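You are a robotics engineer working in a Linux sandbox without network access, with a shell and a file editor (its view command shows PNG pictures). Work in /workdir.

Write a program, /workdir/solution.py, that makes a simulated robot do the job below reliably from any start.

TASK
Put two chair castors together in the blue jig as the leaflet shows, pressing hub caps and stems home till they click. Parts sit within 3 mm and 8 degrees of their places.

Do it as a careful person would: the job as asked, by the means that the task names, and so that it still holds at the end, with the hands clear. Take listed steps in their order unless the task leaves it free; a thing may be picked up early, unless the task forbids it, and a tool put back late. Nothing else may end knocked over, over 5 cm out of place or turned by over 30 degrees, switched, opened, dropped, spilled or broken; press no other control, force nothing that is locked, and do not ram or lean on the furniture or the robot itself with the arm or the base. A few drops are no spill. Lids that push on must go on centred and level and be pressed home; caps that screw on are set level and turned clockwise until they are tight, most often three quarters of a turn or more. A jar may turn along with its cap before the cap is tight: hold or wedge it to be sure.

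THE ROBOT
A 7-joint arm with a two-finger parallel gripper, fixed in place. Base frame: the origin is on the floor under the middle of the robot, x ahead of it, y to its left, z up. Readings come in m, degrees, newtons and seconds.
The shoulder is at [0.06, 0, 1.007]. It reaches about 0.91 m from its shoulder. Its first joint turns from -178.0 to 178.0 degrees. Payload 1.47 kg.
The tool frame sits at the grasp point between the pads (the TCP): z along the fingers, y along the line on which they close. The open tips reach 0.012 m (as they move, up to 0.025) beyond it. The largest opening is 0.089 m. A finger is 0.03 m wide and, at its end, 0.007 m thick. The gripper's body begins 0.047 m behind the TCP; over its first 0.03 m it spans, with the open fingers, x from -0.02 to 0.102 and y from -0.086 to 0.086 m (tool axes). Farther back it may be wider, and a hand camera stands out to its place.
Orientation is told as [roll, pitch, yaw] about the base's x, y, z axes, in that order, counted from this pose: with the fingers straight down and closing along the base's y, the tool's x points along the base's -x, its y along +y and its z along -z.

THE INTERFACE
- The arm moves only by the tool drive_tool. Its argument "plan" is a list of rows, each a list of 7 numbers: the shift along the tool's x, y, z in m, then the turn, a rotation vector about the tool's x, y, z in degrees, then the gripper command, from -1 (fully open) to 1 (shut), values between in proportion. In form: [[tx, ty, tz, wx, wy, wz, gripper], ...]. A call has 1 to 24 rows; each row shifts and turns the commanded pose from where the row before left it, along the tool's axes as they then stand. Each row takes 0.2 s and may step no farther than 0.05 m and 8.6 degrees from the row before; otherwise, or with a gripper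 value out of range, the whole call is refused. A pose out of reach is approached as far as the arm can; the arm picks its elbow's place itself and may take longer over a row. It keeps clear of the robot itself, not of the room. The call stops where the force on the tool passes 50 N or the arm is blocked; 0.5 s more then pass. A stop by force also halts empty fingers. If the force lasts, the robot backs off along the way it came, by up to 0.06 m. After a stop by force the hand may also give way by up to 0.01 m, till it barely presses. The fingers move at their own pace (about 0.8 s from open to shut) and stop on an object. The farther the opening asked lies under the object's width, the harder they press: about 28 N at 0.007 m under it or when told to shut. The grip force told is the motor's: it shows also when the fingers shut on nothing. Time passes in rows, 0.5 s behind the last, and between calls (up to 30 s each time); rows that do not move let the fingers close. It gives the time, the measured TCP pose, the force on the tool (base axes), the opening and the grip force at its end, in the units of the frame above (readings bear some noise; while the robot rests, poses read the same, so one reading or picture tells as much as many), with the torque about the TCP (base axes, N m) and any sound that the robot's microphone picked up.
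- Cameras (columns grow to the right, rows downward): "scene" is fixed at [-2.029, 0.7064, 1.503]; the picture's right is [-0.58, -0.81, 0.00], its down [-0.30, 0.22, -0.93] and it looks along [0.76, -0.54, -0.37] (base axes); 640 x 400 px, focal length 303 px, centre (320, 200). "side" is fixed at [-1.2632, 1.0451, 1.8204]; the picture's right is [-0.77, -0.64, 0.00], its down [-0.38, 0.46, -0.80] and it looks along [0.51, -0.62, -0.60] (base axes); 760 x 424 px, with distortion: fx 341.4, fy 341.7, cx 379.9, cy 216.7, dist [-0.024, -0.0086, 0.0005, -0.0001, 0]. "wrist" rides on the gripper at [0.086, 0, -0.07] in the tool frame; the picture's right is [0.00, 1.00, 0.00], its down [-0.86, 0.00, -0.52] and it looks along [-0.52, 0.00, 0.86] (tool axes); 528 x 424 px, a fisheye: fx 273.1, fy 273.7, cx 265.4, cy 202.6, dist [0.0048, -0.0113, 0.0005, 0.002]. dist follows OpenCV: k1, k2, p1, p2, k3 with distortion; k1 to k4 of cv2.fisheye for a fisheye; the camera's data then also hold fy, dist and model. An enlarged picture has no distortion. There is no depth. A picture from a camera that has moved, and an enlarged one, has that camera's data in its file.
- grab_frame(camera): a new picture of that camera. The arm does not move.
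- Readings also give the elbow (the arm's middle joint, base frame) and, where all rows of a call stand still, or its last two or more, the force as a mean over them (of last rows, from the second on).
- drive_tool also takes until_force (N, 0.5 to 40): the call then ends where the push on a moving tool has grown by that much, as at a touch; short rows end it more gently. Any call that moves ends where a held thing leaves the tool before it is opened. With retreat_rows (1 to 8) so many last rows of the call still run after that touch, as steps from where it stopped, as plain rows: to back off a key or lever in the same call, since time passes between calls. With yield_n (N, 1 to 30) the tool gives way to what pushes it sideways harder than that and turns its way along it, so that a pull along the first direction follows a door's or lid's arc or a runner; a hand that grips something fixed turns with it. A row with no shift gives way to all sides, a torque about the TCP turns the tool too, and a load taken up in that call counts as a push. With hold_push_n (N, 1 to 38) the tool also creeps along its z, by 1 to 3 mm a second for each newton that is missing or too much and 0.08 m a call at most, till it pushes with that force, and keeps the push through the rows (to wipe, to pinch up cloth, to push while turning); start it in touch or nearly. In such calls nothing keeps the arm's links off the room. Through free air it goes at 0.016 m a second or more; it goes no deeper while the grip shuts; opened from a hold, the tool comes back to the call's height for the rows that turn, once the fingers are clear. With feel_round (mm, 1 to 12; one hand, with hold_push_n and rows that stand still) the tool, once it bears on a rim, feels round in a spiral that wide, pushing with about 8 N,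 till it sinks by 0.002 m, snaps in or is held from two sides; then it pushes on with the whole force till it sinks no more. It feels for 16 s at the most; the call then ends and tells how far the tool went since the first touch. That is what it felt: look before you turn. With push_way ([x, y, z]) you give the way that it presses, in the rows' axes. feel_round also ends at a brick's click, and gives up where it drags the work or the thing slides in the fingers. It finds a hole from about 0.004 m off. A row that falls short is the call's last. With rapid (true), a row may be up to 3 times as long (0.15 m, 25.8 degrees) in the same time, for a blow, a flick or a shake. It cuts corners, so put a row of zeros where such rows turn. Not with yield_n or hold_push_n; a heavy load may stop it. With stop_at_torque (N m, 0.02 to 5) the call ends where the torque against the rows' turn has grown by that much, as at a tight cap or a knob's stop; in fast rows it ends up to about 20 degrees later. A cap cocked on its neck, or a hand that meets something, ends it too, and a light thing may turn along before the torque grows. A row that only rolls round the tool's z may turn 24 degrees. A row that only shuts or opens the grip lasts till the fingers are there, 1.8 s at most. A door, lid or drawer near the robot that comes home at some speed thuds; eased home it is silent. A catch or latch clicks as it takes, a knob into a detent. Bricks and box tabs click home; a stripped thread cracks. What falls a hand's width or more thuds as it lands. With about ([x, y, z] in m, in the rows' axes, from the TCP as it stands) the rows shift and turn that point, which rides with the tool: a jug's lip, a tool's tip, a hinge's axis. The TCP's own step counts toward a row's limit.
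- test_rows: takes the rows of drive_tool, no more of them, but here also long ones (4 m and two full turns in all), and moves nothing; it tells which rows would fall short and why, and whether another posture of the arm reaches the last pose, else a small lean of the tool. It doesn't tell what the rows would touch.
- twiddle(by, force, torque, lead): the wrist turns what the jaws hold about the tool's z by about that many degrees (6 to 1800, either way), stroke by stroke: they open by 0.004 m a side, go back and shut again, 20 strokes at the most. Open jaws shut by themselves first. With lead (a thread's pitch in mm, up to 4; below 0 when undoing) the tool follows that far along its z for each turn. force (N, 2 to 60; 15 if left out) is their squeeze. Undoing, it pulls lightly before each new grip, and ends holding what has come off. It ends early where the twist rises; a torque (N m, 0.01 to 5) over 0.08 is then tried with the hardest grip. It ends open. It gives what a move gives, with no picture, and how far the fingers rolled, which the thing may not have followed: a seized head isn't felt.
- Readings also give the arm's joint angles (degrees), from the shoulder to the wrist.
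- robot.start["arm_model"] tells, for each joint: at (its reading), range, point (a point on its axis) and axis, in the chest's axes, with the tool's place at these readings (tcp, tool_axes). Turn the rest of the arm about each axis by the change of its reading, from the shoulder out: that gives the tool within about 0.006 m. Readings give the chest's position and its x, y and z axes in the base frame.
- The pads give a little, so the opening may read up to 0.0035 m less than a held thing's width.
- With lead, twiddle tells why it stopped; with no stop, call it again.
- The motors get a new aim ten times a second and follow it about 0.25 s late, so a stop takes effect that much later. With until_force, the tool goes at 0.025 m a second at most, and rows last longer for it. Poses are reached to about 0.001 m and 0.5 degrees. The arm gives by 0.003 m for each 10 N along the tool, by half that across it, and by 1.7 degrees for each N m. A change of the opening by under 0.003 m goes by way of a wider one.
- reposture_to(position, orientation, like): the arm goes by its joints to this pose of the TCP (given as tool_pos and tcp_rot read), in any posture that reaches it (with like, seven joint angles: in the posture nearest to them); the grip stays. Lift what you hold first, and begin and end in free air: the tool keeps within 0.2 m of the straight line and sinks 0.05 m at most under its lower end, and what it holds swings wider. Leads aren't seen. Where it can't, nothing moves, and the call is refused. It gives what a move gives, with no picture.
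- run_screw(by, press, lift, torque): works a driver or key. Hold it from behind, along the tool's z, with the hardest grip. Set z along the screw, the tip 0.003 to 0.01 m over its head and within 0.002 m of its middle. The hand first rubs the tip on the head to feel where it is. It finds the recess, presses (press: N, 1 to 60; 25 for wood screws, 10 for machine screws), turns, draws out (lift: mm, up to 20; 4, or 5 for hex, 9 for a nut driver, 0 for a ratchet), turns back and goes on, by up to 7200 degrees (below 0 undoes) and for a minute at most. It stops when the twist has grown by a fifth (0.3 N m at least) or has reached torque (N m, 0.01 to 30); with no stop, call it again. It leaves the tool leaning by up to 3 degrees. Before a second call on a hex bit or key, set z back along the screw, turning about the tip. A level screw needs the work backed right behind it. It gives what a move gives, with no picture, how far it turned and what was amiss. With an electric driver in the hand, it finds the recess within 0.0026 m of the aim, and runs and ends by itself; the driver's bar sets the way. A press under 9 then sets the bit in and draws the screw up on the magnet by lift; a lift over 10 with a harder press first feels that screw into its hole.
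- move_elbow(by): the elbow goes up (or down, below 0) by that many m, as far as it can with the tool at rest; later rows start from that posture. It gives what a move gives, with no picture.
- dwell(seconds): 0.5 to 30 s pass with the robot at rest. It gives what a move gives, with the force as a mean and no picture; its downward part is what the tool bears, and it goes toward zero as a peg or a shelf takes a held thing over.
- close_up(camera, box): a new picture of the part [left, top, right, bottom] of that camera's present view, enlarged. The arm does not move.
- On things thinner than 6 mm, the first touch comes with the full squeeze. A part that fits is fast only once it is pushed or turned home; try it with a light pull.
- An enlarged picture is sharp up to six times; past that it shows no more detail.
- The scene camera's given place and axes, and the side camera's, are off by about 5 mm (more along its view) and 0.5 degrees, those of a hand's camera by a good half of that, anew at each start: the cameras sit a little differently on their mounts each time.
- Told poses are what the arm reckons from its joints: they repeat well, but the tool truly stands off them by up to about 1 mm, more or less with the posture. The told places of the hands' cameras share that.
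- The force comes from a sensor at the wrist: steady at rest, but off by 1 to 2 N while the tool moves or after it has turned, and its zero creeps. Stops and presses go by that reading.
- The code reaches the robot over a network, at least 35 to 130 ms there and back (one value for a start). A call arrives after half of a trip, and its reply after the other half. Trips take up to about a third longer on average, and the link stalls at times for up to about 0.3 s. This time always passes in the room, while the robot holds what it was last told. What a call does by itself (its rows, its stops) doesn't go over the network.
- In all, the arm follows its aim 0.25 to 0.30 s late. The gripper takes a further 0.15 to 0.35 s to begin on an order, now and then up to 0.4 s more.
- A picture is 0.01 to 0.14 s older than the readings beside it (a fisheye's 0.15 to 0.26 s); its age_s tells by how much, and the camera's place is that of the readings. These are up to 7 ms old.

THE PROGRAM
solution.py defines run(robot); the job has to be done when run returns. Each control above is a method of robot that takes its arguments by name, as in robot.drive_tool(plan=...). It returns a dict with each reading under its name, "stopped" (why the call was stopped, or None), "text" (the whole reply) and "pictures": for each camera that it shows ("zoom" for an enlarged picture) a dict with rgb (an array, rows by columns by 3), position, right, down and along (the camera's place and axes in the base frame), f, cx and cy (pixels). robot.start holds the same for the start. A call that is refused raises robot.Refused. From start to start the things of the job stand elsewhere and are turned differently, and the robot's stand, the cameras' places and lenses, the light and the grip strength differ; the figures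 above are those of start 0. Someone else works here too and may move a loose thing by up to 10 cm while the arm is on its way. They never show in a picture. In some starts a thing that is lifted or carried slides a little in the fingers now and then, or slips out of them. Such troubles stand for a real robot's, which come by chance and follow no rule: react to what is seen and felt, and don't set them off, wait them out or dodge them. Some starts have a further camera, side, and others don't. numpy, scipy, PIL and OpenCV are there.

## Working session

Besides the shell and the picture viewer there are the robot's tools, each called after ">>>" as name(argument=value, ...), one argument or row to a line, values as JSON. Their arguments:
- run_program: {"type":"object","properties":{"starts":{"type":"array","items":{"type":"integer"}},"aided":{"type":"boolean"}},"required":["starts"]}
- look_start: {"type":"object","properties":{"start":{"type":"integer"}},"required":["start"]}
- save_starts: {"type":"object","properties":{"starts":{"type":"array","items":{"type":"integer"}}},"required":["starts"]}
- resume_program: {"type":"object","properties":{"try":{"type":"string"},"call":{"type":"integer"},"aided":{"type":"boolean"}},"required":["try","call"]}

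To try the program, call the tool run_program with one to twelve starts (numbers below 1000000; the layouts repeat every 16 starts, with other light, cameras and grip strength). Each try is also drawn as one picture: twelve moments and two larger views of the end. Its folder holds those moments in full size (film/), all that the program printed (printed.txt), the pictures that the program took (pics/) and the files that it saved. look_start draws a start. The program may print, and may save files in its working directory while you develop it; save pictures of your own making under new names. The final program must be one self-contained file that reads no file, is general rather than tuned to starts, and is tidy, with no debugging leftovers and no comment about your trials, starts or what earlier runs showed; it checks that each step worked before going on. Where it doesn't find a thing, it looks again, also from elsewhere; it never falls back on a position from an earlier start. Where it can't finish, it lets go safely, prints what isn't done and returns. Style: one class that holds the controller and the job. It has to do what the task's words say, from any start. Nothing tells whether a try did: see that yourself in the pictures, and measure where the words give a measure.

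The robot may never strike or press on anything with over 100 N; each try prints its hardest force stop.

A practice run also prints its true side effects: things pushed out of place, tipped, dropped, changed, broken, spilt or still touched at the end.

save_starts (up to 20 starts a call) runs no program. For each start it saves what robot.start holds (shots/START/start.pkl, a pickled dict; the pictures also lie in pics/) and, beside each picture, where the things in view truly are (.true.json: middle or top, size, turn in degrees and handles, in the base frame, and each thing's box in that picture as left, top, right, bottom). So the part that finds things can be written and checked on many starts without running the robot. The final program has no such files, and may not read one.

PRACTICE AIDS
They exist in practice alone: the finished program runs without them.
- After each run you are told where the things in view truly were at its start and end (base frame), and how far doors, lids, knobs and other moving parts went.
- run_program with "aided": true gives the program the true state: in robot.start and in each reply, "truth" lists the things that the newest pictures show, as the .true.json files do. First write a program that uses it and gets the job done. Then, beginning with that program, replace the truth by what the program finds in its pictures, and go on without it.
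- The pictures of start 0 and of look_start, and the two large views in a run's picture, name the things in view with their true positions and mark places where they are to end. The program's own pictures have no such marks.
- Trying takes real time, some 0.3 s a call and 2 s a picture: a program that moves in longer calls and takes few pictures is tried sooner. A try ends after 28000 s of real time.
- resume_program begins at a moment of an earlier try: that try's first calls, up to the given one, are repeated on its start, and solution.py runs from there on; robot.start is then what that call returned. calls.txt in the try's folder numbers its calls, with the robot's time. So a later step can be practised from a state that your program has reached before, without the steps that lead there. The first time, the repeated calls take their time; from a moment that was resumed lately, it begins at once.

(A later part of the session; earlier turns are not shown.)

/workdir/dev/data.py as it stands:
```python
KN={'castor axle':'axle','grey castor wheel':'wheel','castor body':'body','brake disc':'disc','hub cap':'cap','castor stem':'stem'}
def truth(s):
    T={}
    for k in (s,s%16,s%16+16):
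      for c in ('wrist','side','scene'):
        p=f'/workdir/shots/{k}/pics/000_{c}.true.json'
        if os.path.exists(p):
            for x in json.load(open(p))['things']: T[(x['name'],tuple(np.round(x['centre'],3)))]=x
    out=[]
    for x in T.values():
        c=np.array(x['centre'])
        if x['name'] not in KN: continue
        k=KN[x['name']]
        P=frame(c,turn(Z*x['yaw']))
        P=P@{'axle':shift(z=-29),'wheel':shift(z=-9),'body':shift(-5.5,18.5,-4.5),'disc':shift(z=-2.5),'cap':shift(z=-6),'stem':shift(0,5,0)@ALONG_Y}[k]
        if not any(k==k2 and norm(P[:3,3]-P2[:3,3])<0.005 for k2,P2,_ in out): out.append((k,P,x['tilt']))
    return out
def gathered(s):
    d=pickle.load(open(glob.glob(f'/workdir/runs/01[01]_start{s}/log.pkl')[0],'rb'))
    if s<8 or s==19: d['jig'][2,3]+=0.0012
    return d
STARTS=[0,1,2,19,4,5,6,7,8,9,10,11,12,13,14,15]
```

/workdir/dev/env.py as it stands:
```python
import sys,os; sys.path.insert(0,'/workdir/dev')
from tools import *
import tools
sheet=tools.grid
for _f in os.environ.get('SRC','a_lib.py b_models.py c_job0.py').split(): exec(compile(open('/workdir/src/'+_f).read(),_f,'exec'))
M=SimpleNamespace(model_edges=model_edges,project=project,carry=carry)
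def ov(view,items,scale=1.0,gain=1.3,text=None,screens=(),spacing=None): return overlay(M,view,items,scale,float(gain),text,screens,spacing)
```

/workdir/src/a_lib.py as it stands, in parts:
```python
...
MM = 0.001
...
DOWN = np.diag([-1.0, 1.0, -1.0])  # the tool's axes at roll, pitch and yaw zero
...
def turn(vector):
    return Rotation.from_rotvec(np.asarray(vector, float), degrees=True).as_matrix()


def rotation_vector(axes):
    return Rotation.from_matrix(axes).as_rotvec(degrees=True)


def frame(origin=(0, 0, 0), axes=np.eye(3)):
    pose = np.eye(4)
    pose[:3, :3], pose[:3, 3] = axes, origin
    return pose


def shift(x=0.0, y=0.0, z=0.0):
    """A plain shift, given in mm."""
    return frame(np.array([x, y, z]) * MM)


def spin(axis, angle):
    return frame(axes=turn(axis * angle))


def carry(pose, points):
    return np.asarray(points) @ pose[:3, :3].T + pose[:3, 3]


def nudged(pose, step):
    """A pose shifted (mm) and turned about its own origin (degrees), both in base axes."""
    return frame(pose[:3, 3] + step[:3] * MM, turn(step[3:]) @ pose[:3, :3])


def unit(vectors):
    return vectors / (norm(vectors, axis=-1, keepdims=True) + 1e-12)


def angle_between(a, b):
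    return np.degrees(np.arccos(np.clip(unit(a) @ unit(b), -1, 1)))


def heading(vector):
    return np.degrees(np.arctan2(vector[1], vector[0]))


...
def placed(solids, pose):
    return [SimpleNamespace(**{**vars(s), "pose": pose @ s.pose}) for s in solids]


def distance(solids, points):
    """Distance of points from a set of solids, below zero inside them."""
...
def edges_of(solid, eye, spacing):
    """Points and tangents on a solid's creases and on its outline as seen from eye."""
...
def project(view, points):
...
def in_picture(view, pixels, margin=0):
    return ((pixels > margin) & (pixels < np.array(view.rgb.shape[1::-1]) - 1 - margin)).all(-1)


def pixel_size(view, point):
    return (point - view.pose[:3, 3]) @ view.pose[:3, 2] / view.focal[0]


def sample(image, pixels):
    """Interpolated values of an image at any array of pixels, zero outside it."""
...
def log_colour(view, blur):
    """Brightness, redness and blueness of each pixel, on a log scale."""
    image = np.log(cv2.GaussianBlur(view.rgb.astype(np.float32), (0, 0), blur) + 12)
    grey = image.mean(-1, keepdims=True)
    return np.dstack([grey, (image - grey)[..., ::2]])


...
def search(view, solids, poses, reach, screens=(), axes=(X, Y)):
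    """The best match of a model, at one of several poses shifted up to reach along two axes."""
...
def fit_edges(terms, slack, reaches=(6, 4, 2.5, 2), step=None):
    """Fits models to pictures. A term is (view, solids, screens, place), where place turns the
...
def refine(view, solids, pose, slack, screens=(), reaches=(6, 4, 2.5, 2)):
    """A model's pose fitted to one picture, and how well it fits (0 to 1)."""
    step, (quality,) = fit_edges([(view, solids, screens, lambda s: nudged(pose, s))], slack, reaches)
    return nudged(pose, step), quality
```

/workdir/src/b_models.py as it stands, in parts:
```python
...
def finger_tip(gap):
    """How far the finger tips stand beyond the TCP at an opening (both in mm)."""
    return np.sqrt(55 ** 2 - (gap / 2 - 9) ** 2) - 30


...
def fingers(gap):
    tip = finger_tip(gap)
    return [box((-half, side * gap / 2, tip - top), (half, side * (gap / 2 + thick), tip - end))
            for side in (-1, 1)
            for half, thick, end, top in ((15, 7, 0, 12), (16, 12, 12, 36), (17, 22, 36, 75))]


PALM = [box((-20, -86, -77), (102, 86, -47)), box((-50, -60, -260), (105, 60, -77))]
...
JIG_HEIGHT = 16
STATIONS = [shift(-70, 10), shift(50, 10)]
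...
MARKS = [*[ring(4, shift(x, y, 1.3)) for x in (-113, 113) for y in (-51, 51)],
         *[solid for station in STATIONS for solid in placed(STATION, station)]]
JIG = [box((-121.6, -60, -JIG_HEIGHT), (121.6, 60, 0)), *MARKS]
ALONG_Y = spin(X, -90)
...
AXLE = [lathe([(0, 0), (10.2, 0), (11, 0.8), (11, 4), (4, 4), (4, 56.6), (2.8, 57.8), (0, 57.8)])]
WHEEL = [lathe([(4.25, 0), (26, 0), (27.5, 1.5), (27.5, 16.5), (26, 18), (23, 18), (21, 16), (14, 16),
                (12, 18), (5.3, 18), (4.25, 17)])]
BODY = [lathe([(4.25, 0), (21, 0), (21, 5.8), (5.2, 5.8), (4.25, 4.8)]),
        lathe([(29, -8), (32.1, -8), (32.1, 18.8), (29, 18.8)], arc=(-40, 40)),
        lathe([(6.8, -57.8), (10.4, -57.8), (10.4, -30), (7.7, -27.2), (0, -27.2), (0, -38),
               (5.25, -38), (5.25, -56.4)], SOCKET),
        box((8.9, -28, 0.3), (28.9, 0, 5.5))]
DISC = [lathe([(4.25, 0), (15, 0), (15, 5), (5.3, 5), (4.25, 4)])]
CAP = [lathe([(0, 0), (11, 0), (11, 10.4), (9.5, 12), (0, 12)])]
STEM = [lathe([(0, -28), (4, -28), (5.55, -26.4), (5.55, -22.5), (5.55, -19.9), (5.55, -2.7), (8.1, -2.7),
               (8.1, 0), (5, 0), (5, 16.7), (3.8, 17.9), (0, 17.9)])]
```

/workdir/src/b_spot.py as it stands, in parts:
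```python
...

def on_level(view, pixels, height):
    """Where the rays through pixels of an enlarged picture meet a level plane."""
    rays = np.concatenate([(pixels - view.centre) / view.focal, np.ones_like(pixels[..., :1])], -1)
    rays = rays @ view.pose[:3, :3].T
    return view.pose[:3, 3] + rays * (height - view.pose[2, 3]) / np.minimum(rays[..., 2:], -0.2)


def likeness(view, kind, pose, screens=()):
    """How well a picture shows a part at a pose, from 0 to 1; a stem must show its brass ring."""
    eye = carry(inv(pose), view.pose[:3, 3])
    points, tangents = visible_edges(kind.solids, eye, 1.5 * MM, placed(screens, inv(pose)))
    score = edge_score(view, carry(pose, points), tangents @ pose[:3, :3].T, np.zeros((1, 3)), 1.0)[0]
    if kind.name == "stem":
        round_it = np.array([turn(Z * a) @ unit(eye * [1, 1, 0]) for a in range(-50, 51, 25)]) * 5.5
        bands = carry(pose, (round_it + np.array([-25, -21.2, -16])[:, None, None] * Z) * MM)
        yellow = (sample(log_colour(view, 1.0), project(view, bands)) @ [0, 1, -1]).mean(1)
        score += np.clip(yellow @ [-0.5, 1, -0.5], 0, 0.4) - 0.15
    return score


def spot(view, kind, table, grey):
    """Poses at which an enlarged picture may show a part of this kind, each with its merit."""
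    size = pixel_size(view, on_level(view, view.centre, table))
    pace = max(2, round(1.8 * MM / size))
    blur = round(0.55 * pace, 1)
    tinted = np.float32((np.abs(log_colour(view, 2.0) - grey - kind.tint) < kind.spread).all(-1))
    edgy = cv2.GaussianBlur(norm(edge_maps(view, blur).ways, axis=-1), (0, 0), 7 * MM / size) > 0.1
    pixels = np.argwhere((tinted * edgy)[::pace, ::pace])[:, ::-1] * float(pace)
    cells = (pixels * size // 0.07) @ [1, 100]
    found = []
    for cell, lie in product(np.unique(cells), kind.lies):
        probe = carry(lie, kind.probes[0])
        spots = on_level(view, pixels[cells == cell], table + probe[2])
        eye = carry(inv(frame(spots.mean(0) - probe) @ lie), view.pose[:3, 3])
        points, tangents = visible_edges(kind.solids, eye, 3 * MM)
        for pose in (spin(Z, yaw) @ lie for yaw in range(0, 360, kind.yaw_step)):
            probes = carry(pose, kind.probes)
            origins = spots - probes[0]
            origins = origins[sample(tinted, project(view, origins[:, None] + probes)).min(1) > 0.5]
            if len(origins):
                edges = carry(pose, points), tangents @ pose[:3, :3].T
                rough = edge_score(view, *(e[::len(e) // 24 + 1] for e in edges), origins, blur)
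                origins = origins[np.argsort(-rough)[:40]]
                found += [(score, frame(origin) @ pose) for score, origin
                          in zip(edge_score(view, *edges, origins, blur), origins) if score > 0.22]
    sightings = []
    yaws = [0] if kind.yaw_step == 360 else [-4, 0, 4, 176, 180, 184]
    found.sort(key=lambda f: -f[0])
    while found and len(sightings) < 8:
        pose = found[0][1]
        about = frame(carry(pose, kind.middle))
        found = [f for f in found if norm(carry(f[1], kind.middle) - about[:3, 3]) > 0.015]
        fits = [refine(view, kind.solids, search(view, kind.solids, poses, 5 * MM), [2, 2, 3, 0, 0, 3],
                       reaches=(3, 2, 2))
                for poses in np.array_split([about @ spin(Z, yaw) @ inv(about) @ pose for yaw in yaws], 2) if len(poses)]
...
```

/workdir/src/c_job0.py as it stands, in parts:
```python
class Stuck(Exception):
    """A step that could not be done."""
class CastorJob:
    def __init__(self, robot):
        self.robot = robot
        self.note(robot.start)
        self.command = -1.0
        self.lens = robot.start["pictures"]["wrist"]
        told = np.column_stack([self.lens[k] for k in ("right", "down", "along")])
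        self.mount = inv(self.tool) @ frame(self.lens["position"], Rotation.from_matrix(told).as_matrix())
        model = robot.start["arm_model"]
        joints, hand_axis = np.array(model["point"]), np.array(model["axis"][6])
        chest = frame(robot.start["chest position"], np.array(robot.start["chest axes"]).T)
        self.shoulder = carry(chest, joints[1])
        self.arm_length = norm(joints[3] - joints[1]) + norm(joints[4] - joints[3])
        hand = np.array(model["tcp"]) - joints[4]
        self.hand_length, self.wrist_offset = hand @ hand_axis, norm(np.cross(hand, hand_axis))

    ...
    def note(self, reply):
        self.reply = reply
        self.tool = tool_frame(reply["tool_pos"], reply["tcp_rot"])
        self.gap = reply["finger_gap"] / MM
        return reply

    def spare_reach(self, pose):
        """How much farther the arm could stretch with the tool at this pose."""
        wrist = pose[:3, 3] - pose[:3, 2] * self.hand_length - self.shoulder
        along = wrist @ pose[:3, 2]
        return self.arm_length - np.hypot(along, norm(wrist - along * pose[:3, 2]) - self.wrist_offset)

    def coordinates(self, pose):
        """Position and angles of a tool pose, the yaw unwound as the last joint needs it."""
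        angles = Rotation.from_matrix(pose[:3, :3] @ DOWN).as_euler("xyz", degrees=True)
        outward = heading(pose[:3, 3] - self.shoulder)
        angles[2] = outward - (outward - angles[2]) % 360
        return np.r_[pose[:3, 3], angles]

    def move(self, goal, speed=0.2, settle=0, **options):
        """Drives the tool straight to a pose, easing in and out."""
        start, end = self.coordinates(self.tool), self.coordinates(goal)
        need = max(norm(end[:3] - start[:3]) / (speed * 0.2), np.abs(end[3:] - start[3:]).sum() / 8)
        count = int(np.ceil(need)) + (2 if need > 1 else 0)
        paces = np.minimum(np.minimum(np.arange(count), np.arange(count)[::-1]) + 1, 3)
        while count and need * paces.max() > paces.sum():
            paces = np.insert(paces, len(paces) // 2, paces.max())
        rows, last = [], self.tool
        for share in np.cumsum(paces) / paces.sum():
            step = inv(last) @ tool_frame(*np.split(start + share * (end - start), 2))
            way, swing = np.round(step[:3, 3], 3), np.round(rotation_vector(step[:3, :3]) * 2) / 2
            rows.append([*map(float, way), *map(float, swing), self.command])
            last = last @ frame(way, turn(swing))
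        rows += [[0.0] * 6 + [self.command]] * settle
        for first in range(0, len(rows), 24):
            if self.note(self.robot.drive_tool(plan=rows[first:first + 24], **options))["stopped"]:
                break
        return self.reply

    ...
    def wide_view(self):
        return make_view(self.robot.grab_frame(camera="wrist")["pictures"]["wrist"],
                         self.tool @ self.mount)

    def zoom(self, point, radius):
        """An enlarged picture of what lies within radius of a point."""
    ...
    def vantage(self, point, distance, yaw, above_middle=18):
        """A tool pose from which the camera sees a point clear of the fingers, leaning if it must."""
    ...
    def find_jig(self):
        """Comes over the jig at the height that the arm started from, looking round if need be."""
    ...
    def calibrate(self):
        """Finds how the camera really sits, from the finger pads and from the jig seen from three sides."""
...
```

View /tmp/a.png

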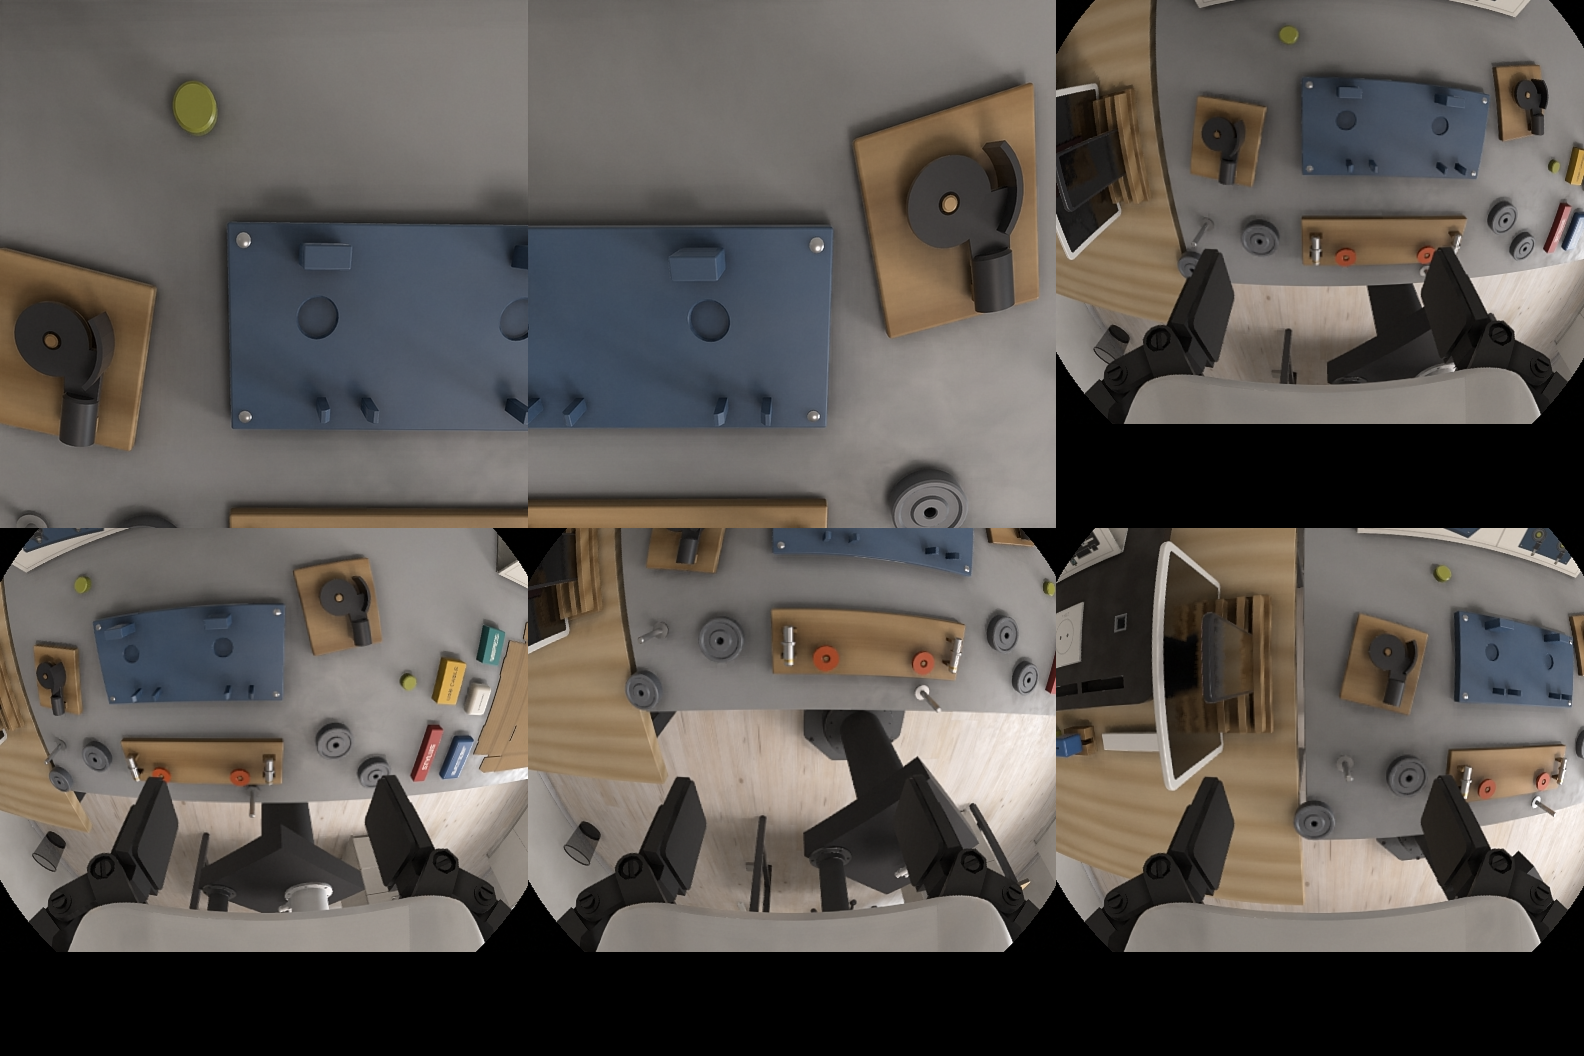

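```bash
cd /workdir; python - <<'E'
s=open('src/b_models.py').read()
s=s.replace('''               (8.1, 0), (5, 0), (5, 16.7), (3.8, 17.9), (0, 17.9)])]''','''               (8.1, 0), (5, 0), (5, 16.7), (3.8, 17.9), (0, 17.9)], ALONG_Y)]''')
open('src/b_models.py','w').write(s)
s=open('src/b_spot.py').read()
i=s.index('def on_level')
s='''
# The kinds of part, each upright in its own frame (the stem lies along y).
#   middle: a point amid it; probes: points that show its tint; tint and spread: its brightness,
#   redness and blueness against the hand's grey, and how far each may be off;
#   lies: poses over the table to look for, each with its step of yaw; levels: the heights over
#   the table at which its lowest point can rest; grip: where the finger tips meet it;
#   width: the opening there; round: whether it may be gripped from any side.

def make_kind(name, solids, middle, probes, grip, tint, spread, **others):
    points = np.vstack([edges_of(solid, X, 2 * MM)[0] for solid in solids])
    return SimpleNamespace(name=name, solids=solids, points=points, middle=np.array(middle) * MM,
                           probes=np.array(probes) * MM, grip=shift(*grip), tint=np.array(tint),
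                           spread=np.array(spread), **others)


def cross(radius, z):
    return [(radius, 0, z), (-radius, 0, z), (0, radius, z), (0, -radius, z)]


KINDS = {kind.name: kind for kind in (
    make_kind("axle", AXLE, middle=(0, 0, 20), probes=cross(8, 4), tint=(0, 0, 0), spread=(2, 0.17, 0.17),
              lies=[(frame(), 360)], levels=(0, 12), grip=(0, 0, 26), width=8, round=True),
    make_kind("wheel", WHEEL, middle=(0, 0, 9), probes=cross(17, 16), tint=(-0.3, 0, 0), spread=(1, 0.17, 0.17),
              lies=[(frame(), 360)], levels=(0, 12), grip=(0, 0, 5), width=55, round=True),
    make_kind("body", BODY, middle=(5, -15, 5), probes=[*cross(13, 6), (19, -25, 6), (19, -45, 14)],
              tint=(-1.5, 0, 0), spread=(1.25, 0.2, 0.2),
              lies=[(shift(z=22.5), 10)], levels=(0, 14.5), grip=(5.5, 0, -1.5), width=53, round=False),
    make_kind("disc", DISC, middle=(0, 0, 2.5), probes=cross(10, 5), tint=(-0.3, 0.6, -0.5), spread=(1, 0.3, 0.35),
              lies=[(shift(z=20), 360)], levels=(0, 12, 20), grip=(0, 0, -1.5), width=30, round=True),
    make_kind("cap", CAP, middle=(0, 0, 6), probes=cross(5, 10), tint=(-0.2, 0.15, -0.42), spread=(1, 0.17, 0.3),
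              lies=[(frame(), 360), (shift(z=8) @ spin(X, 45), 30)], levels=(0, 12), grip=(0, 0, 1.5), width=22,
              round=True),
    make_kind("stem", STEM, middle=(0, -5, 0), probes=[(0, y, 0) for y in (-5, -15, 5, 13)],
              tint=(0, 0, 0), spread=(2, 0.2, 0.2),
              lies=[(shift(z=28), 10)], levels=(0, 12, 19.9), grip=(0, -37, -7), width=11, round=False))}

# The leaflet's steps: the part, its seat in a station, and the height that the finger tips must stay over.
STEPS = [("axle", shift(z=-4), 0), ("wheel", shift(), 0), ("body", shift(z=18), 18), ("disc", shift(z=24), 24),
         ("wheel", shift(z=29), 37), ("cap", shift(z=47), 47), ("stem", shift(19.1, -57.8, 23.5), 0)]


def hand_on(kind, pose, yaw, tilt):
    """The tool pose that grips a part. A tilted hand takes it near the pads' lower corner."""
    across = np.clip(0.6 * tilt, -9, 9)
    rise = (15 - abs(across)) * np.sin(np.radians(abs(tilt)))
    return (pose @ kind.grip @ shift(z=rise) @ spin(Z, yaw) @ spin(Y, tilt) @ frame(axes=DOWN)
            @ shift(across, 0, -finger_tip(kind.width)))


'''+s[i:]
s=s.replace('''        round_it = np.array([turn(Z * a) @ unit(eye * [1, 1, 0]) for a in range(-50, 51, 25)]) * 5.5
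        bands = carry(pose, (round_it + np.array([-25, -21.2, -16])[:, None, None] * Z) * MM)
''','''        round_it = np.array([turn(Y * a) @ unit(eye * [1, 0, 1]) for a in range(-50, 51, 25)]) * 5.5
        bands = carry(pose, (round_it + np.array([-25, -21.2, -16])[:, None, None] * Y) * MM)
''')
s=s.replace("for cell, lie in product(","for cell, (lie, yaw_step) in product(").replace("range(0, 360, kind.yaw_step)","range(0, 360, yaw_step)")
s=s.replace("yaws = [0] if kind.yaw_step == 360 else [-4, 0, 4, 176, 180, 184]","yaws = [0] if kind.round else [-4, 0, 4, 176, 180, 184]")
open('src/b_spot.py','w').write(s)
E
cat > src/d_job1.py <<'E'

    # ------------------------------------------------------------ finding the parts

    def on_table(self, x, y):
        return carry(self.jig, [x, y, -JIG_HEIGHT * MM])

    def scan(self, point, distance, radius):
        """Looks down on a point of the table and renews what is known of the parts round it."""
        self.travel(self.vantage(point, distance, self.yaw), settle=2)
        view = self.zoom(point, radius)
        margin = 0.03 / pixel_size(view, point)
        self.parts = [part for part in self.parts if not in_picture(view, project(view, part.pose[:3, 3]), margin)
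                      or likeness(view, part.kind, part.pose, 2.0) > 0.2]
        sightings = [SimpleNamespace(kind=kind, pose=pose, merit=merit) for kind in KINDS.values()
                     for merit, pose in spot(view, kind, self.table, self.grey) if merit > 0.5]
        for new in sorted(sightings, key=lambda part: -part.merit):
            rivals = [part for part in self.parts if apart(part, new) < 0.024]
            if all(part.merit < new.merit for part in rivals) and all(apart(part, new) > 0.03 for part in self.fitted):
                self.parts = [part for part in self.parts if apart(part, new) >= 0.024] + [new]
        return view

    def survey(self):
        for x, y in ((-0.1, 0.01), (-0.3, 0.01), (-0.3, -0.17), (-0.1, -0.17),
                     (0.1, -0.17), (0.3, -0.17), (0.3, 0.01), (0.1, 0.01)):
            self.scan(self.on_table(x, y), 0.34, 0.14)

    def measure(self, part, views):
        """Fits a part to close pictures and stands it on what it must rest on."""
        kind = part.kind

        def fit(pose, slack, reaches):
            step, qualities = fit_edges([(view, kind.solids, (), lambda s: nudged(pose, s)) for view in views],
                                        slack, reaches)
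            return nudged(pose, step), min(qualities)

        pose, _ = fit(search(views[-1], kind.solids, [part.pose], 5 * MM), [4, 4, 8, 3, 3, 3], (8, 6, 4, 3, 2))
        level = angle_between(pose[:3, 2], Z) < 7
        if level:
            pose = frame(pose[:3, 3], turn(Z * heading(self.jig[:3, 0] if kind.round else pose[:3, 0])))
        lowest = (carry(pose, kind.points)[:, 2].min() - self.table) / MM
        ray = pose[:3, 3] - views[-1].pose[:3, 3]
        pose = frame(ray / ray[2] * min(np.array(kind.levels) - lowest, key=abs) * MM) @ pose
        lean = 0 if level else 1
        part.pose, quality = fit(pose, [2, 2, 0, lean, lean, 0 if kind.round else 2], (5, 3, 2, 2))
        print("   measure", kind.name, np.round(carry(inv(self.jig), part.pose[:3, 3]) / MM, 1), "low %.1f tilt %.1f q %.2f" % (lowest, angle_between(part.pose[:3, 2], Z), quality))
        return quality

    def clutter(self, view, part):
        """Points on the boards, boxes and whatever else differs in colour from the table round a part."""
        pixels = np.mgrid[:view.rgb.shape[1]:4, :view.rgb.shape[0]:4].reshape(2, -1).T * 1.0
        colour = sample(log_colour(view, 1.5), pixels) - self.grey
        odd = (norm(colour[:, 1:], axis=1) > 0.17) | (colour[:, 0] > np.median(colour[:, 0]) + 0.5)
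        wood = (np.abs(colour[odd, 1:] - [0.2, -0.22]) < 0.16).all(1)
        points = on_level(view, pixels[odd], self.table + np.where(wood, 12, 19)[:, None] * MM)
        points = points[norm(points - part.pose[:3, 3], axis=1) < 0.08]
        rays = points[:, None] + unit(view.pose[:3, 3] - points)[:, None] * np.arange(-20, 40, 2)[:, None] * MM
        return points[distance(placed(part.kind.solids, part.pose), rays).min(1) > 1.5 * MM]

    # ------------------------------------------------------------ choosing a grip

    def obstacles(self, but=None):
        return np.vstack([carry(self.jig, JIG_POINTS)] + [carry(part.pose, part.kind.points)
                                                          for part in self.parts + self.fitted if part is not but])

    def rate_hand(self, tool, gaps, obstacles):
        """How good a tool pose is, for its room, its reach and an easy posture; and that room in mm."""
        hand = PALM + [solid for gap in gaps for solid in fingers(gap)]
        near = carry(inv(tool), obstacles)
        near = near[(np.abs(near) < [0.12, 0.1, 0.1]).all(1)]
        tips = carry(tool, [(x * MM, y * gap * MM, finger_tip(gap) * MM)
                            for x in (-15, 15) for y in (-0.6, 0.6) for gap in gaps])
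        room = distance(hand, near).min(initial=1) / MM
        if tips[:, 2].min() < self.table + 0.7 * MM:
            room = min(room, (tips[:, 2].min() - self.table) / MM - 0.7)
        spare = min(self.spare_reach(shift(z=z) @ tool) for z in (0, 100)) / MM
        yaw = self.coordinates(tool)[5]
        wound = abs(heading(tool[:3, 3] - self.shoulder) - 180 - yaw)
        corners = carry(inv(self.jig) @ tool, [(x, y, -0.05) for x in (-0.02, 0.102) for y in (-0.086, 0.086)])
        overhang = np.maximum(np.maximum(np.abs(corners[:, 0]) - 0.33, corners[:, 1] - 0.13), 0).max() / MM
        merit = (min(room, 5) + 3 * min(room - 1.5, 0) + min(spare - 15, 0) - 0.15 * angle_between(tool[:3, 2], -Z)
                 - 0.01 * abs((yaw - self.yaw + 180) % 360 - 180) - 0.2 * max(wound - 140, 0) - 0.03 * overhang)
        return merit, room

    def choose_grip(self, part, seat, floor, clutter):
        """The best way to take a part and to set it on its seat."""
        kind, options = part.kind, []
        around, there = np.vstack([self.obstacles(but=part), clutter]), self.obstacles(but=part)
        yaws = range(-180, 180, 15) if kind.round else (-90, 90)
        for tilt in (0,) if kind.name == "stem" else (0, 6, -6, 12, -12, 18, -18, 24, -24, 30, -30):
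            places = {yaw: self.release_pose(kind, hand_on(kind, seat, yaw, tilt), floor) for yaw in yaws}
            rated = {yaw: self.rate_hand(places[yaw], [kind.width, kind.width + 7], there) for yaw in yaws}
            for yaw, margin in product(yaws, (12, 7)):
                merit, room = self.rate_hand(hand_on(kind, part.pose, yaw, tilt), [kind.width, kind.width + margin], around)
                end = max(yaws, key=rated.get) if kind.round else yaw
                options.append(SimpleNamespace(merit=merit + rated[end][0] + 0.6 * margin, room=(room, rated[end][1]), yaw=yaw, tilt=tilt,
                                               opening=kind.width + margin, end_yaw=end))
            if max(option.merit for option in options) > 17.2 - 0.3 * abs(tilt) - 1.5:
                break
        grip = max(options, key=lambda option: option.merit)
        print("   grip", grip)
        return grip

    def release_pose(self, kind, tool, floor):
        """A seated tool pose, raised as far as the finger tips need to stay over a floor."""
        tips = carry(inv(self.jig) @ tool, [(x * MM, 0, finger_tip(kind.width) * MM) for x in (-15, 15)])
        return shift(z=max(0, floor + 1 - tips[:, 2].min() / MM)) @ tool

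    # ------------------------------------------------------------ handling

    def set_gap(self, gap):
        self.command = float(np.clip((44.4 - gap) / 44.6, -1, 1)) if gap else 1.0
        return self.note(self.robot.drive_tool(plan=[[0.0] * 6 + [self.command]]))

    def hovering(self, tool, hang=0.028):
        """A tool pose raised till all that hangs under the TCP clears the parts and the jig."""
        return frame(Z * max(0, self.table + 0.088 + hang - tool[2, 3])) @ tool

    def travel(self, goal, hang=0.028, settle=0):
        """Goes up, over and down to a pose."""
        for pose in (self.hovering(self.tool, hang), self.hovering(goal, hang)):
            self.move(pose)
        self.move(goal, settle=settle)

    def pick(self, part, seat, floor):
        """Takes a part. Returns the grip, or None where the part was not there or not caught."""
        kind = part.kind
        middle = carry(part.pose, kind.middle)
        around = self.scan(middle, 0.22, 0.12)
        part = min((p for p in self.parts if p.kind is kind), key=lambda p: apart(p, part), default=None)
        if part is None or norm(carry(part.pose, kind.middle) - middle) > 0.03:
            return None
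        views = [self.zoom(carry(part.pose, kind.middle), 0.05)]
        if self.measure(part, views) < 0.4:
            self.parts = [p for p in self.parts if p is not part]
            return None
        grip = self.choose_grip(part, seat, floor, self.clutter(around, part))
        self.command = float(np.clip((44.4 - 75) / 44.6, -1, 1))
        tool = hand_on(kind, part.pose, grip.yaw, grip.tilt)
        self.travel(self.hovering(tool), settle=2)
        views.append(self.zoom(carry(part.pose, kind.middle), 0.05))
        if self.measure(part, views) < 0.35:
            return None
        tool = hand_on(kind, part.pose, grip.yaw, grip.tilt)
        self.set_gap(grip.opening)
        self.move(shift(z=25) @ tool, speed=0.1, until_force=8) if 0 else self.move(shift(z=35) @ tool, speed=0.1)
        self.move(tool, speed=0.025, until_force=6)
        miss = (inv(tool) @ self.tool)[:3, 3] / MM
        self.set_gap(0)
        print("   picked: miss", miss, "gap %.1f" % self.gap, self.reply["wrist_force"])
        if norm(miss) > 3 or abs(self.gap - kind.width) > 4:
            self.set_gap(grip.opening)
            self.move(self.hovering(self.tool), speed=0.1)
            return None
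        grip.held = inv(self.tool) @ part.pose
        grip.held = shift(y=-(grip.held @ kind.grip)[1, 3] / MM) @ grip.held
        grip.hang = max(0.028, self.tool[2, 3] - carry(part.pose, kind.points)[:, 2].min())
        self.parts = [p for p in self.parts if p is not part]
        self.move(shift(z=15) @ self.tool, speed=0.04)
        return grip

    def check_hold(self, kind, grip):
        """Measures how a part sits in the fingers."""
        pose = self.tool @ grip.held
        view = self.zoom(carry(pose, kind.middle), 0.045)
        screens = placed(fingers(self.gap), self.tool)
        place = lambda s: self.tool @ nudged(grip.held, s)
        step, (quality,) = fit_edges([(view, kind.solids, screens, place)], [2, 0.4, 1, 0.3, 2, 1], (10, 8, 6, 4, 3, 2))
        print("   hold", step, "q %.2f gap %.1f" % (quality, self.gap))
        self.keep("hold", view, kind, place(step), screens)
        grip.held = nudged(grip.held, step)
        return quality

    def aligned(self, kind, grip, seat):
        """The tool pose that puts the held part on a seat."""
        tool = hand_on(kind, seat, grip.end_yaw, grip.tilt)
        axes = tool[:3, :3] @ grip.held[:3, :3]
        if kind.name == "body":
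            axes = seat[:3, :3]
        else:
            k = 1 if kind.name == "stem" else 2
            axes = Rotation.align_vectors(seat[:3, k], axes[:, k])[0].as_matrix() @ axes
        return frame(seat[:3, 3], axes) @ inv(grip.held)

    def thread(self, kind, grip, seat, floor):
        """Lowers a held part into its pocket or over the axle."""
        self.travel(self.hovering(self.aligned(kind, grip, seat), grip.hang), grip.hang, settle=2)
        self.check_hold(kind, grip)
        seated = self.aligned(kind, grip, seat)
        goal = self.release_pose(kind, seated, floor)
        entry = 4 if kind.name == "axle" else 54 - carry(inv(self.jig), seat[:3, 3])[2] / MM
        self.move(shift(z=entry + 4) @ seated, speed=0.08)
        self.move(shift(z=entry + 4) @ seated)
        self.move(goal, speed=0.01, until_force=7)
        print("   lowered: left", (self.tool - goal)[:3, 3] / MM, self.reply["wrist_force"], self.reply["stopped"])
        self.set_gap(kind.width + 7)
        self.move(self.hovering(self.tool), speed=0.08)

    def press_cap(self, seat):
        self.set_gap(0)
        tool = seat @ shift(z=12) @ spin(Z, -90) @ frame(axes=DOWN) @ shift(z=-finger_tip(0))
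        self.travel(shift(z=14) @ tool)
        self.move(shift(z=-12) @ tool, speed=0.01, until_force=35)
        print("   pressed: left", (self.tool - tool)[:3, 3] / MM, self.reply["text"][:300])
        self.move(self.hovering(self.tool), speed=0.08)

    def set_stem(self, kind, grip, seat):
        before = seat @ shift(y=-24)
        self.travel(self.hovering(self.aligned(kind, grip, before), grip.hang), grip.hang, settle=2)
        self.check_hold(kind, grip)
        self.move(self.aligned(kind, grip, before), speed=0.08)
        self.move(self.aligned(kind, grip, before), settle=2)
        self.keep("before", self.zoom(seat[:3, 3], 0.05), kind, self.tool @ grip.held, ())
        goal = self.aligned(kind, grip, seat)
        self.move(self.aligned(kind, grip, seat @ shift(y=8)), speed=0.01, until_force=30)
        print("   stem: left", (inv(seat) @ self.tool @ grip.held)[:3, 3] / MM, self.reply["text"][:300])
        self.set_gap(kind.width + 8)
        self.move(self.hovering(self.tool), speed=0.08)

    def inspect(self, kind, seat):
        """Measures a fitted part."""
        self.command = -1.0
        middle = carry(seat, kind.middle)
        self.travel(self.vantage(middle, 0.19, self.yaw), settle=3)
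        view = self.zoom(middle, 0.055)
        screens = [s for part in self.fitted for s in placed(part.kind.solids, part.pose)]
        pose, quality = refine(view, kind.solids, seat, [2, 2, 2, 1, 1, 2], screens, (10, 8, 6, 4, 3, 2))
        error = inv(seat) @ pose
        print("   inspect", error[:3, 3] / MM, rotation_vector(error[:3, :3]), "q %.2f" % quality)
        self.keep("inspect", view, kind, pose, screens)
        return pose

    def keep(self, *things):
        pass

    def prepare(self):
        self.find_jig()
        self.calibrate()
        self.grey = np.median(log_colour(self.wide_view(), 1.0)[-30:, 200:330], axis=(0, 1))
        self.survey()

    def do_step(self, name, seat, floor):
        kind = KINDS[name]
        for attempt in range(3):
            choice = [part for part in self.parts if part.kind is kind]
            grip = self.pick(max(choice, key=lambda part: part.merit), seat, floor)
            if grip:
                break
        else:
            raise Stuck(name)
        if name == "stem":
            self.set_stem(kind, grip, seat)
        else:
            self.thread(kind, grip, seat, floor)
        if name == "cap":
            self.press_cap(seat)
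        self.inspect(kind, seat)
        self.fitted.append(SimpleNamespace(kind=kind, pose=seat))

    def work(self):
        self.prepare()
        for name, seat, floor in STEPS:
            for station in STATIONS:
                print(name, "t=%.0f" % self.reply["t"])
                self.do_step(name, self.jig @ station @ seat, floor)
E
python - <<'E'
s=open('/workdir/src/b_spot.py').read()
s=s.replace("def likeness(view, kind, pose, screens=()):","def likeness(view, kind, pose, blur=1.0, screens=()):").replace("np.zeros((1, 3)), 1.0)[0]","np.zeros((1, 3)), blur)[0]")
s=s.replace('''def on_level(''','''def apart(one, other):
    return norm((carry(one.pose, one.kind.middle) - carry(other.pose, other.kind.middle))[:2])


def on_level(''',1)
open('/workdir/src/b_spot.py','w').write(s)
s=open('/workdir/src/b_models.py').read()
s=s.replace('''*MARKS]
''','''*MARKS]
JIG_POINTS = np.vstack([edges_of(solid, X, 2 * MM)[0] for solid in JIG])
''')
open('/workdir/src/b_models.py','w').write(s)
s=open('/workdir/src/c_job0.py').read()
s=s.replace('''        self.command = -1.0
''','''        self.command = -1.0
        self.parts, self.fitted = [], []
''')
s=s.replace('''        for first in range(0, len(rows), 24):''','''        if not np.any(np.array(rows).reshape(-1, 7)[:, :6]) and not settle:
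            return self.reply
        for first in range(0, len(rows), 24):''')
open('/workdir/src/c_job0.py','w').write(s)
E
cat > src/x_dev.py <<'E'


import pickle, time, traceback
np.set_printoptions(precision=2,suppress=True,linewidth=200)
class Spy:
    def __init__(s,robot):
        s.robot=robot; s.start=robot.start; s.Refused=robot.Refused; s.n=0; s.f=open('spy.txt','w')
    def __getattr__(s,name):
        def call(**k):
            r=getattr(s.robot,name)(**k); s.n+=1
            if 'tool_pos' in r:
                opt={a:b for a,b in k.items() if a!='plan'}
                extra={a:b for a,b in r.items() if a not in ('stopped','text','t','tool_pos','tcp_rot','wrist_force','torque','finger_gap','grasp_force','joint angles','elbow','chest position','chest axes','pictures','truth')}
                print(s.n,name,len(k.get('plan',[])),opt,'t',r['t'],r['tool_pos'],r['tcp_rot'],'F',r['wrist_force'],'gap',r['finger_gap'],r['grasp_force'],r['stopped'] or '',extra or '',file=s.f,flush=True)
                if extra or (r['stopped'] and not opt): print('      !',s.n,r['stopped'],extra)
            return r
        return call
class Dev(CastorJob):
    kept=[]
    def keep(s,tag,view,kind,pose,screens):
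        v=SimpleNamespace(**vars(view)); v.maps={}
        s.kept.append((tag,v,kind.name,pose,s.tool,s.gap,s.robot.n))
    def do_step(s,*a):
        print('  call',s.robot.n)
        s.states.append((s.robot.n,s.jig,s.mount,s.grey,[(p.kind.name,p.pose,p.merit) for p in s.parts],[(p.kind.name,p.pose) for p in s.fitted]))
        return super().do_step(*a)
def run(robot):
    j=Dev(Spy(robot)); j.states=[]; t=time.time()
    try: j.work()
    except Exception: print(traceback.format_exc())
    print('real %.0f cpu %.0f'%(time.time()-t,time.process_time()))
    pickle.dump(dict(kept=j.kept,states=j.states),open('log.pkl','wb'))
E
cat > mk.sh <<'E'
cd /workdir/src; cat a_lib.py b_models.py b_spot.py c_job0.py d_job1.py ${1:-x_dev.py} > ../solution.py; python -c "exec(open('/workdir/solution.py').read())"
E
sed -i "s/'a_lib.py b_models.py c_job0.py'/'a_lib.py b_models.py b_spot.py c_job0.py+d_job1.py'/; s/open('\/workdir\/src\/'+_f).read()/''.join(open('\/workdir\/src\/'+_g).read() for _g in _f.split('+'))/" dev/env.py; sed -i "s/shift(0,5,0)@ALONG_Y/shift(0,5,0)/" dev/data.py; bash mk.sh
cat > /tmp/g.py <<'E'
exec(open('/workdir/dev/env.py').read()); exec(open('/workdir/dev/data.py').read())
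for s in eval(sys.argv[1]):
    d=gathered(s); st=pickle.load(open(f'shots/{s}/start.pkl','rb'))
    j=CastorJob(SimpleNamespace(start=st)); j.jig=d['jig']; j.table=j.jig[2,3]-0.016; j.yaw=heading(j.jig[:3,0])-90
    j.grey=np.median(log_colour(d['tiles'][0][2],1)[-30:,200:330],axis=(0,1))
    j.parts=[SimpleNamespace(kind=KINDS[k],pose=p if not KINDS[k].round else frame(p[:3,3],j.jig[:3,:3]),merit=1) for k,p,t in truth(s)]
    print('start',s); t=time.time()
    for name,seat,floor in STEPS:
        for S in STATIONS:
            part=[p for p in j.parts if p.kind.name==name][0]
            v=min((t[1] for t in d['tiles']),key=lambda v:norm((v.pose-part.pose)[:2,3]))
            print(name,end='')
            j.choose_grip(part,j.jig@S@seat,floor,j.clutter(v,part))
            j.parts=[p for p in j.parts if p is not part]; j.fitted.append(SimpleNamespace(kind=part.kind,pose=j.jig@S@seat))
    print(time.time()-t)
E
python /tmp/g.py "[0,13]" | sed -E 's/np.float64\(([-0-9]*\.[0-9]?)[0-9e-]*\)/\1/g; s/namespace//'
```

```text
start 0
axle   grip (merit=15.4, room=(40.3, 9.9), yaw=-90, tilt=6, opening=20, end_yaw=-90)
axle   grip (merit=17.1, room=(31.2, 12.4), yaw=-90, tilt=0, opening=20, end_yaw=-90)
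wheel   grip (merit=15.4, room=(5.8, 15.0), yaw=-90, tilt=6, opening=67, end_yaw=-90)
wheel   grip (merit=16.4, room=(23.9, 16.3), yaw=-165, tilt=0, opening=67, end_yaw=-90)
body   grip (merit=8.5, room=(8.8, 1.1), yaw=-90, tilt=12, opening=65, end_yaw=-90)
body   grip (merit=11.6, room=(8.8, 0.9), yaw=-90, tilt=0, opening=65, end_yaw=-90)
disc   grip (merit=8.6, room=(4.9, 1.3), yaw=-75, tilt=6, opening=42, end_yaw=0)
disc   grip (merit=11.2, room=(4.6, 1.1), yaw=-90, tilt=0, opening=42, end_yaw=-180)
wheel   grip (merit=12.5, room=(6.3, 2.8), yaw=-90, tilt=6, opening=67, end_yaw=-15)
wheel   grip (merit=12.5, room=(25.1, 1.9), yaw=0, tilt=0, opening=67, end_yaw=-15)
cap   grip (merit=6.1, room=(6.1, 1.5), yaw=-75, tilt=24, opening=34, end_yaw=-90)
cap   grip (merit=3.6, room=(4.5, 1.9), yaw=90, tilt=12, opening=34, end_yaw=-90)
stem   grip (merit=17.1, room=(8.7, 19.0), yaw=-90, tilt=0, opening=23, end_yaw=-90)
stem   grip (merit=17.1, room=(8.7, 19.0), yaw=-90, tilt=0, opening=23, end_yaw=-90)
13.391185283660889
start 13
axle   grip (merit=17.1, room=(19.3, 12.4), yaw=-90, tilt=0, opening=20, end_yaw=-90)
axle   grip (merit=17.1, room=(11.8, 12.4), yaw=-90, tilt=0, opening=20, end_yaw=-90)
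wheel   grip (merit=17.1, room=(10.2, 15.0), yaw=-90, tilt=0, opening=67, end_yaw=-90)
wheel   grip (merit=16.5, room=(29.7, 16.3), yaw=-150, tilt=0, opening=67, end_yaw=-90)
body   grip (merit=11.4, room=(8.4, 0.9), yaw=-90, tilt=0, opening=65, end_yaw=-90)
body   grip (merit=11.6, room=(8.4, 0.9), yaw=-90, tilt=0, opening=65, end_yaw=-90)
disc   grip (merit=11.1, room=(5.1, 1.1), yaw=-135, tilt=0, opening=42, end_yaw=-180)
disc   grip (merit=11.1, room=(5.4, 1.1), yaw=-135, tilt=0, opening=42, end_yaw=-180)
wheel   grip (merit=12.5, room=(35.0, 1.9), yaw=0, tilt=0, opening=67, end_yaw=-165)
wheel   grip (merit=12.5, room=(37.3, 1.9), yaw=0, tilt=0, opening=67, end_yaw=-165)
cap   grip (merit=11.4, room=(2.7, 1.4), yaw=-90, tilt=0, opening=34, end_yaw=-90)
cap   grip (merit=13.6, room=(8.1, 1.4), yaw=-90, tilt=0, opening=34, end_yaw=-90)
stem   grip (merit=17.1, room=(8.4, 19.0), yaw=-90, tilt=0, opening=23, end_yaw=-90)
stem   grip (merit=17.1, room=(8.4, 19.0), yaw=-90, tilt=0, opening=23, end_yaw=-90)
8.326860666275024
```

```bash
cd /workdir; python - <<'E'
s=open('/workdir/src/d_job1.py').read()
s=s.replace('''        around, there = np.vstack([self.obstacles(but=part), clutter]), self.obstacles(but=part)
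''','''        others = self.obstacles(but=part)
        around, there = np.vstack([others, clutter]), others[others[:, 2] > self.jig[2, 3] + (floor + 0.5) * MM]
''')
s=s.replace('''        print("   grip", grip)
''','''        print("   grip merit %.1f room %.1f %.1f yaw %d tilt %d open %d end %d" % (grip.merit, *grip.room, grip.yaw, grip.tilt, grip.opening, grip.end_yaw))
''')
s=s.replace("        self.move(shift(z=25) @ tool, speed=0.1, until_force=8) if 0 else self.move(shift(z=35) @ tool, speed=0.1)\n","        self.move(shift(z=35) @ tool, speed=0.1)\n")
open('/workdir/src/d_job1.py','w').write(s)
E
bash mk.sh
```

```text
(no output)
```

>>> run_program(
  starts=[13],
)

```text
start 13: the program ran to its end; ended at 582 s after 389 calls; force stops 0; side effects: none; picture: runs/012_start13/film.png
truly, at the start (base frame, m): castor axle middle [0.13, 0.564, 0.759], turned -62.0 degrees; grey castor wheel middle [0.154, 0.503, 0.739], turned -38.0 degrees; grey castor wheel middle [0.048, 0.524, 0.739], turned 153.0 degrees; castor body middle [0.204, 0.617, 0.757], turned -68.0 degrees; brake disc middle [0.202, 0.388, 0.752], turned -45.0 degrees; castor axle middle [0.24, 0.484, 0.759], turned 100.0 degrees; grey castor wheel middle [0.466, 0.135, 0.739], turned 23.0 degrees; grey castor wheel middle [0.581, 0.264, 0.739], turned -105.0 degrees; castor body middle [0.428, 0.252, 0.757], turned -38.0 degrees; brake disc middle [0.289, 0.301, 0.752], turned -45.0 degrees; hub cap middle [0.286, 0.447, 0.736], turned 161.0 degrees; castor stem middle [0.182, 0.43, 0.758], turned -45.0 degrees; hub cap middle [0.212, 0.313, 0.736], turned 26.0 degrees; castor stem middle [0.331, 0.281, 0.758], turned -45.0 degrees; castor parts board middle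 [0.257, 0.356, 0.743], turned -45.0 degrees; body rest middle [0.209, 0.62, 0.745], turned -68.0 degrees
truly, at the end (base frame, m): castor axle middle [0.416, 0.444, 0.771], turned -63.0 degrees; grey castor wheel middle [0.416, 0.445, 0.784], turned -36.0 degrees; grey castor wheel middle [0.331, 0.529, 0.784], turned -146.0 degrees; castor body middle [0.323, 0.512, 0.77], turned -44.0 degrees; brake disc middle [0.331, 0.529, 0.773], turned -180.0 degrees; castor axle middle [0.331, 0.529, 0.771], turned 99.0 degrees; grey castor wheel middle [0.417, 0.445, 0.755], turned -66.0 degrees; grey castor wheel middle [0.332, 0.53, 0.755], turned 166.0 degrees; castor body middle [0.407, 0.428, 0.77], turned -44.0 degrees; hub cap middle [0.416, 0.444, 0.799], turned 161.0 degrees; castor stem middle [0.301, 0.471, 0.769], turned -44.0 degrees; hub cap middle [0.331, 0.529, 0.799], turned 26.0 degrees; castor stem middle [0.386, 0.386, 0.769], turned -44.0 degrees; castor parts board middle [0.257, 0.356, 0.743], turned -45.0 degrees; body rest middle [0.431, 0.256, 0.745], turned -38.0 degrees; leaflet middle [0.566, 0.616, 0.863], turned -39.0 degrees
ut the tool's z of": [170.0, -220.0]}
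      ! 366 None {'mean force': [0.0, 0.02, 0.02], "joints allow a turn about the tool's z of": [170.0, -220.0]}
   measure stem [ 104.8 -159.5   12. ] low 19.5 tilt 0.0 q 0.67
   grip merit 17.2 room 8.9 21.0 yaw -90 tilt 0 open 23 end -90
      ! 369 None {"joints allow a turn about the tool's z of": [170.0, -220.0]}
      ! 370 None {'mean force': [-0.08, 0.22, 0.08], "joints allow a turn about the tool's z of": [170.0, -220.0]}
   measure stem [ 104.7 -159.8   12. ] low 20.2 tilt 0.0 q 0.61
      ! 372 None {'mean force': [-0.02, 0.22, 0.02], "joints allow a turn about the tool's z of": [170.0, -220.0]}
      ! 373 None {"joints allow a turn about the tool's z of": [170.0, -220.0]}
      ! 374 None {"joints allow a turn about the tool's z of": [220.0, -170.0]}
      ! 375 None {'mean force': [-0.03, -0.06, 0.22], "joints allow a turn about the tool's z of": [220.0, -170.0]}
   picked: miss [-0.23 -0.65  0.36] gap 10.8 [-0.2, 0.0, 0.4]
      ! 376 None {"joints allow a turn about the tool's z of": [170.0, -170.0]}
      ! 377 None {"joints allow a turn about the tool's z of": [170.0, -220.0]}
      ! 378 None {"joints allow a turn about the tool's z of": [210.0, -170.0]}
      ! 379 None {'mean force': [0.04, -0.04, -0.46], "joints allow a turn about the tool's z of": [210.0, -170.0]}
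   hold [-0.42  0.5   0.72  0.    0.18  0.72] q 0.62 gap 10.8
      ! 381 None {"joints allow a turn about the tool's z of": [210.0, -180.0]}
      ! 382 None {'mean force': [0.03, -0.02, -0.5], "joints allow a turn about the tool's z of": [210.0, -180.0]}
      ! 384 None {"joints allow a turn about the tool's z of": [210.0, -180.0], 'heard': 'snap'}
   stem: left [ 0.77  1.42 -2.14] t: 574.9
tool_pos: [0.3645, 0.3644, 0.787]
tcp_rot: [0.1, -1.2, -134.6]
wrist_force: [-7.7, -9.4, 4.0]
torque: [-0.14, 0.06, 0.03]
finger_gap: 0.0108
grasp_force: 28.0
joint angles: [87.5, 23.2, -37.8, 125.3, 22.4, 39.4, -11.3]
elbow: [0.0993, 0.1521, 1.2599]
joints allow a turn about the tool's z o
      ! 385 None {'mean force': [-0.2, -0.19, 0.02], "joints allow a turn about the tool's z of": [210.0, -180.0]}
      ! 386 None {"joints allow a turn about the tool's z of": [210.0, -180.0]}
      ! 387 None {"joints allow a turn about the tool's z of": [210.0, -170.0]}
      ! 388 None {'mean force': [-0.08, 0.06, 0.02], "joints allow a turn about the tool's z of": [210.0, -170.0]}
   inspect [ 0.39  0.89 -0.1 ] [-0.05 -0.    0.63] q 0.84
real 427 cpu 59
```

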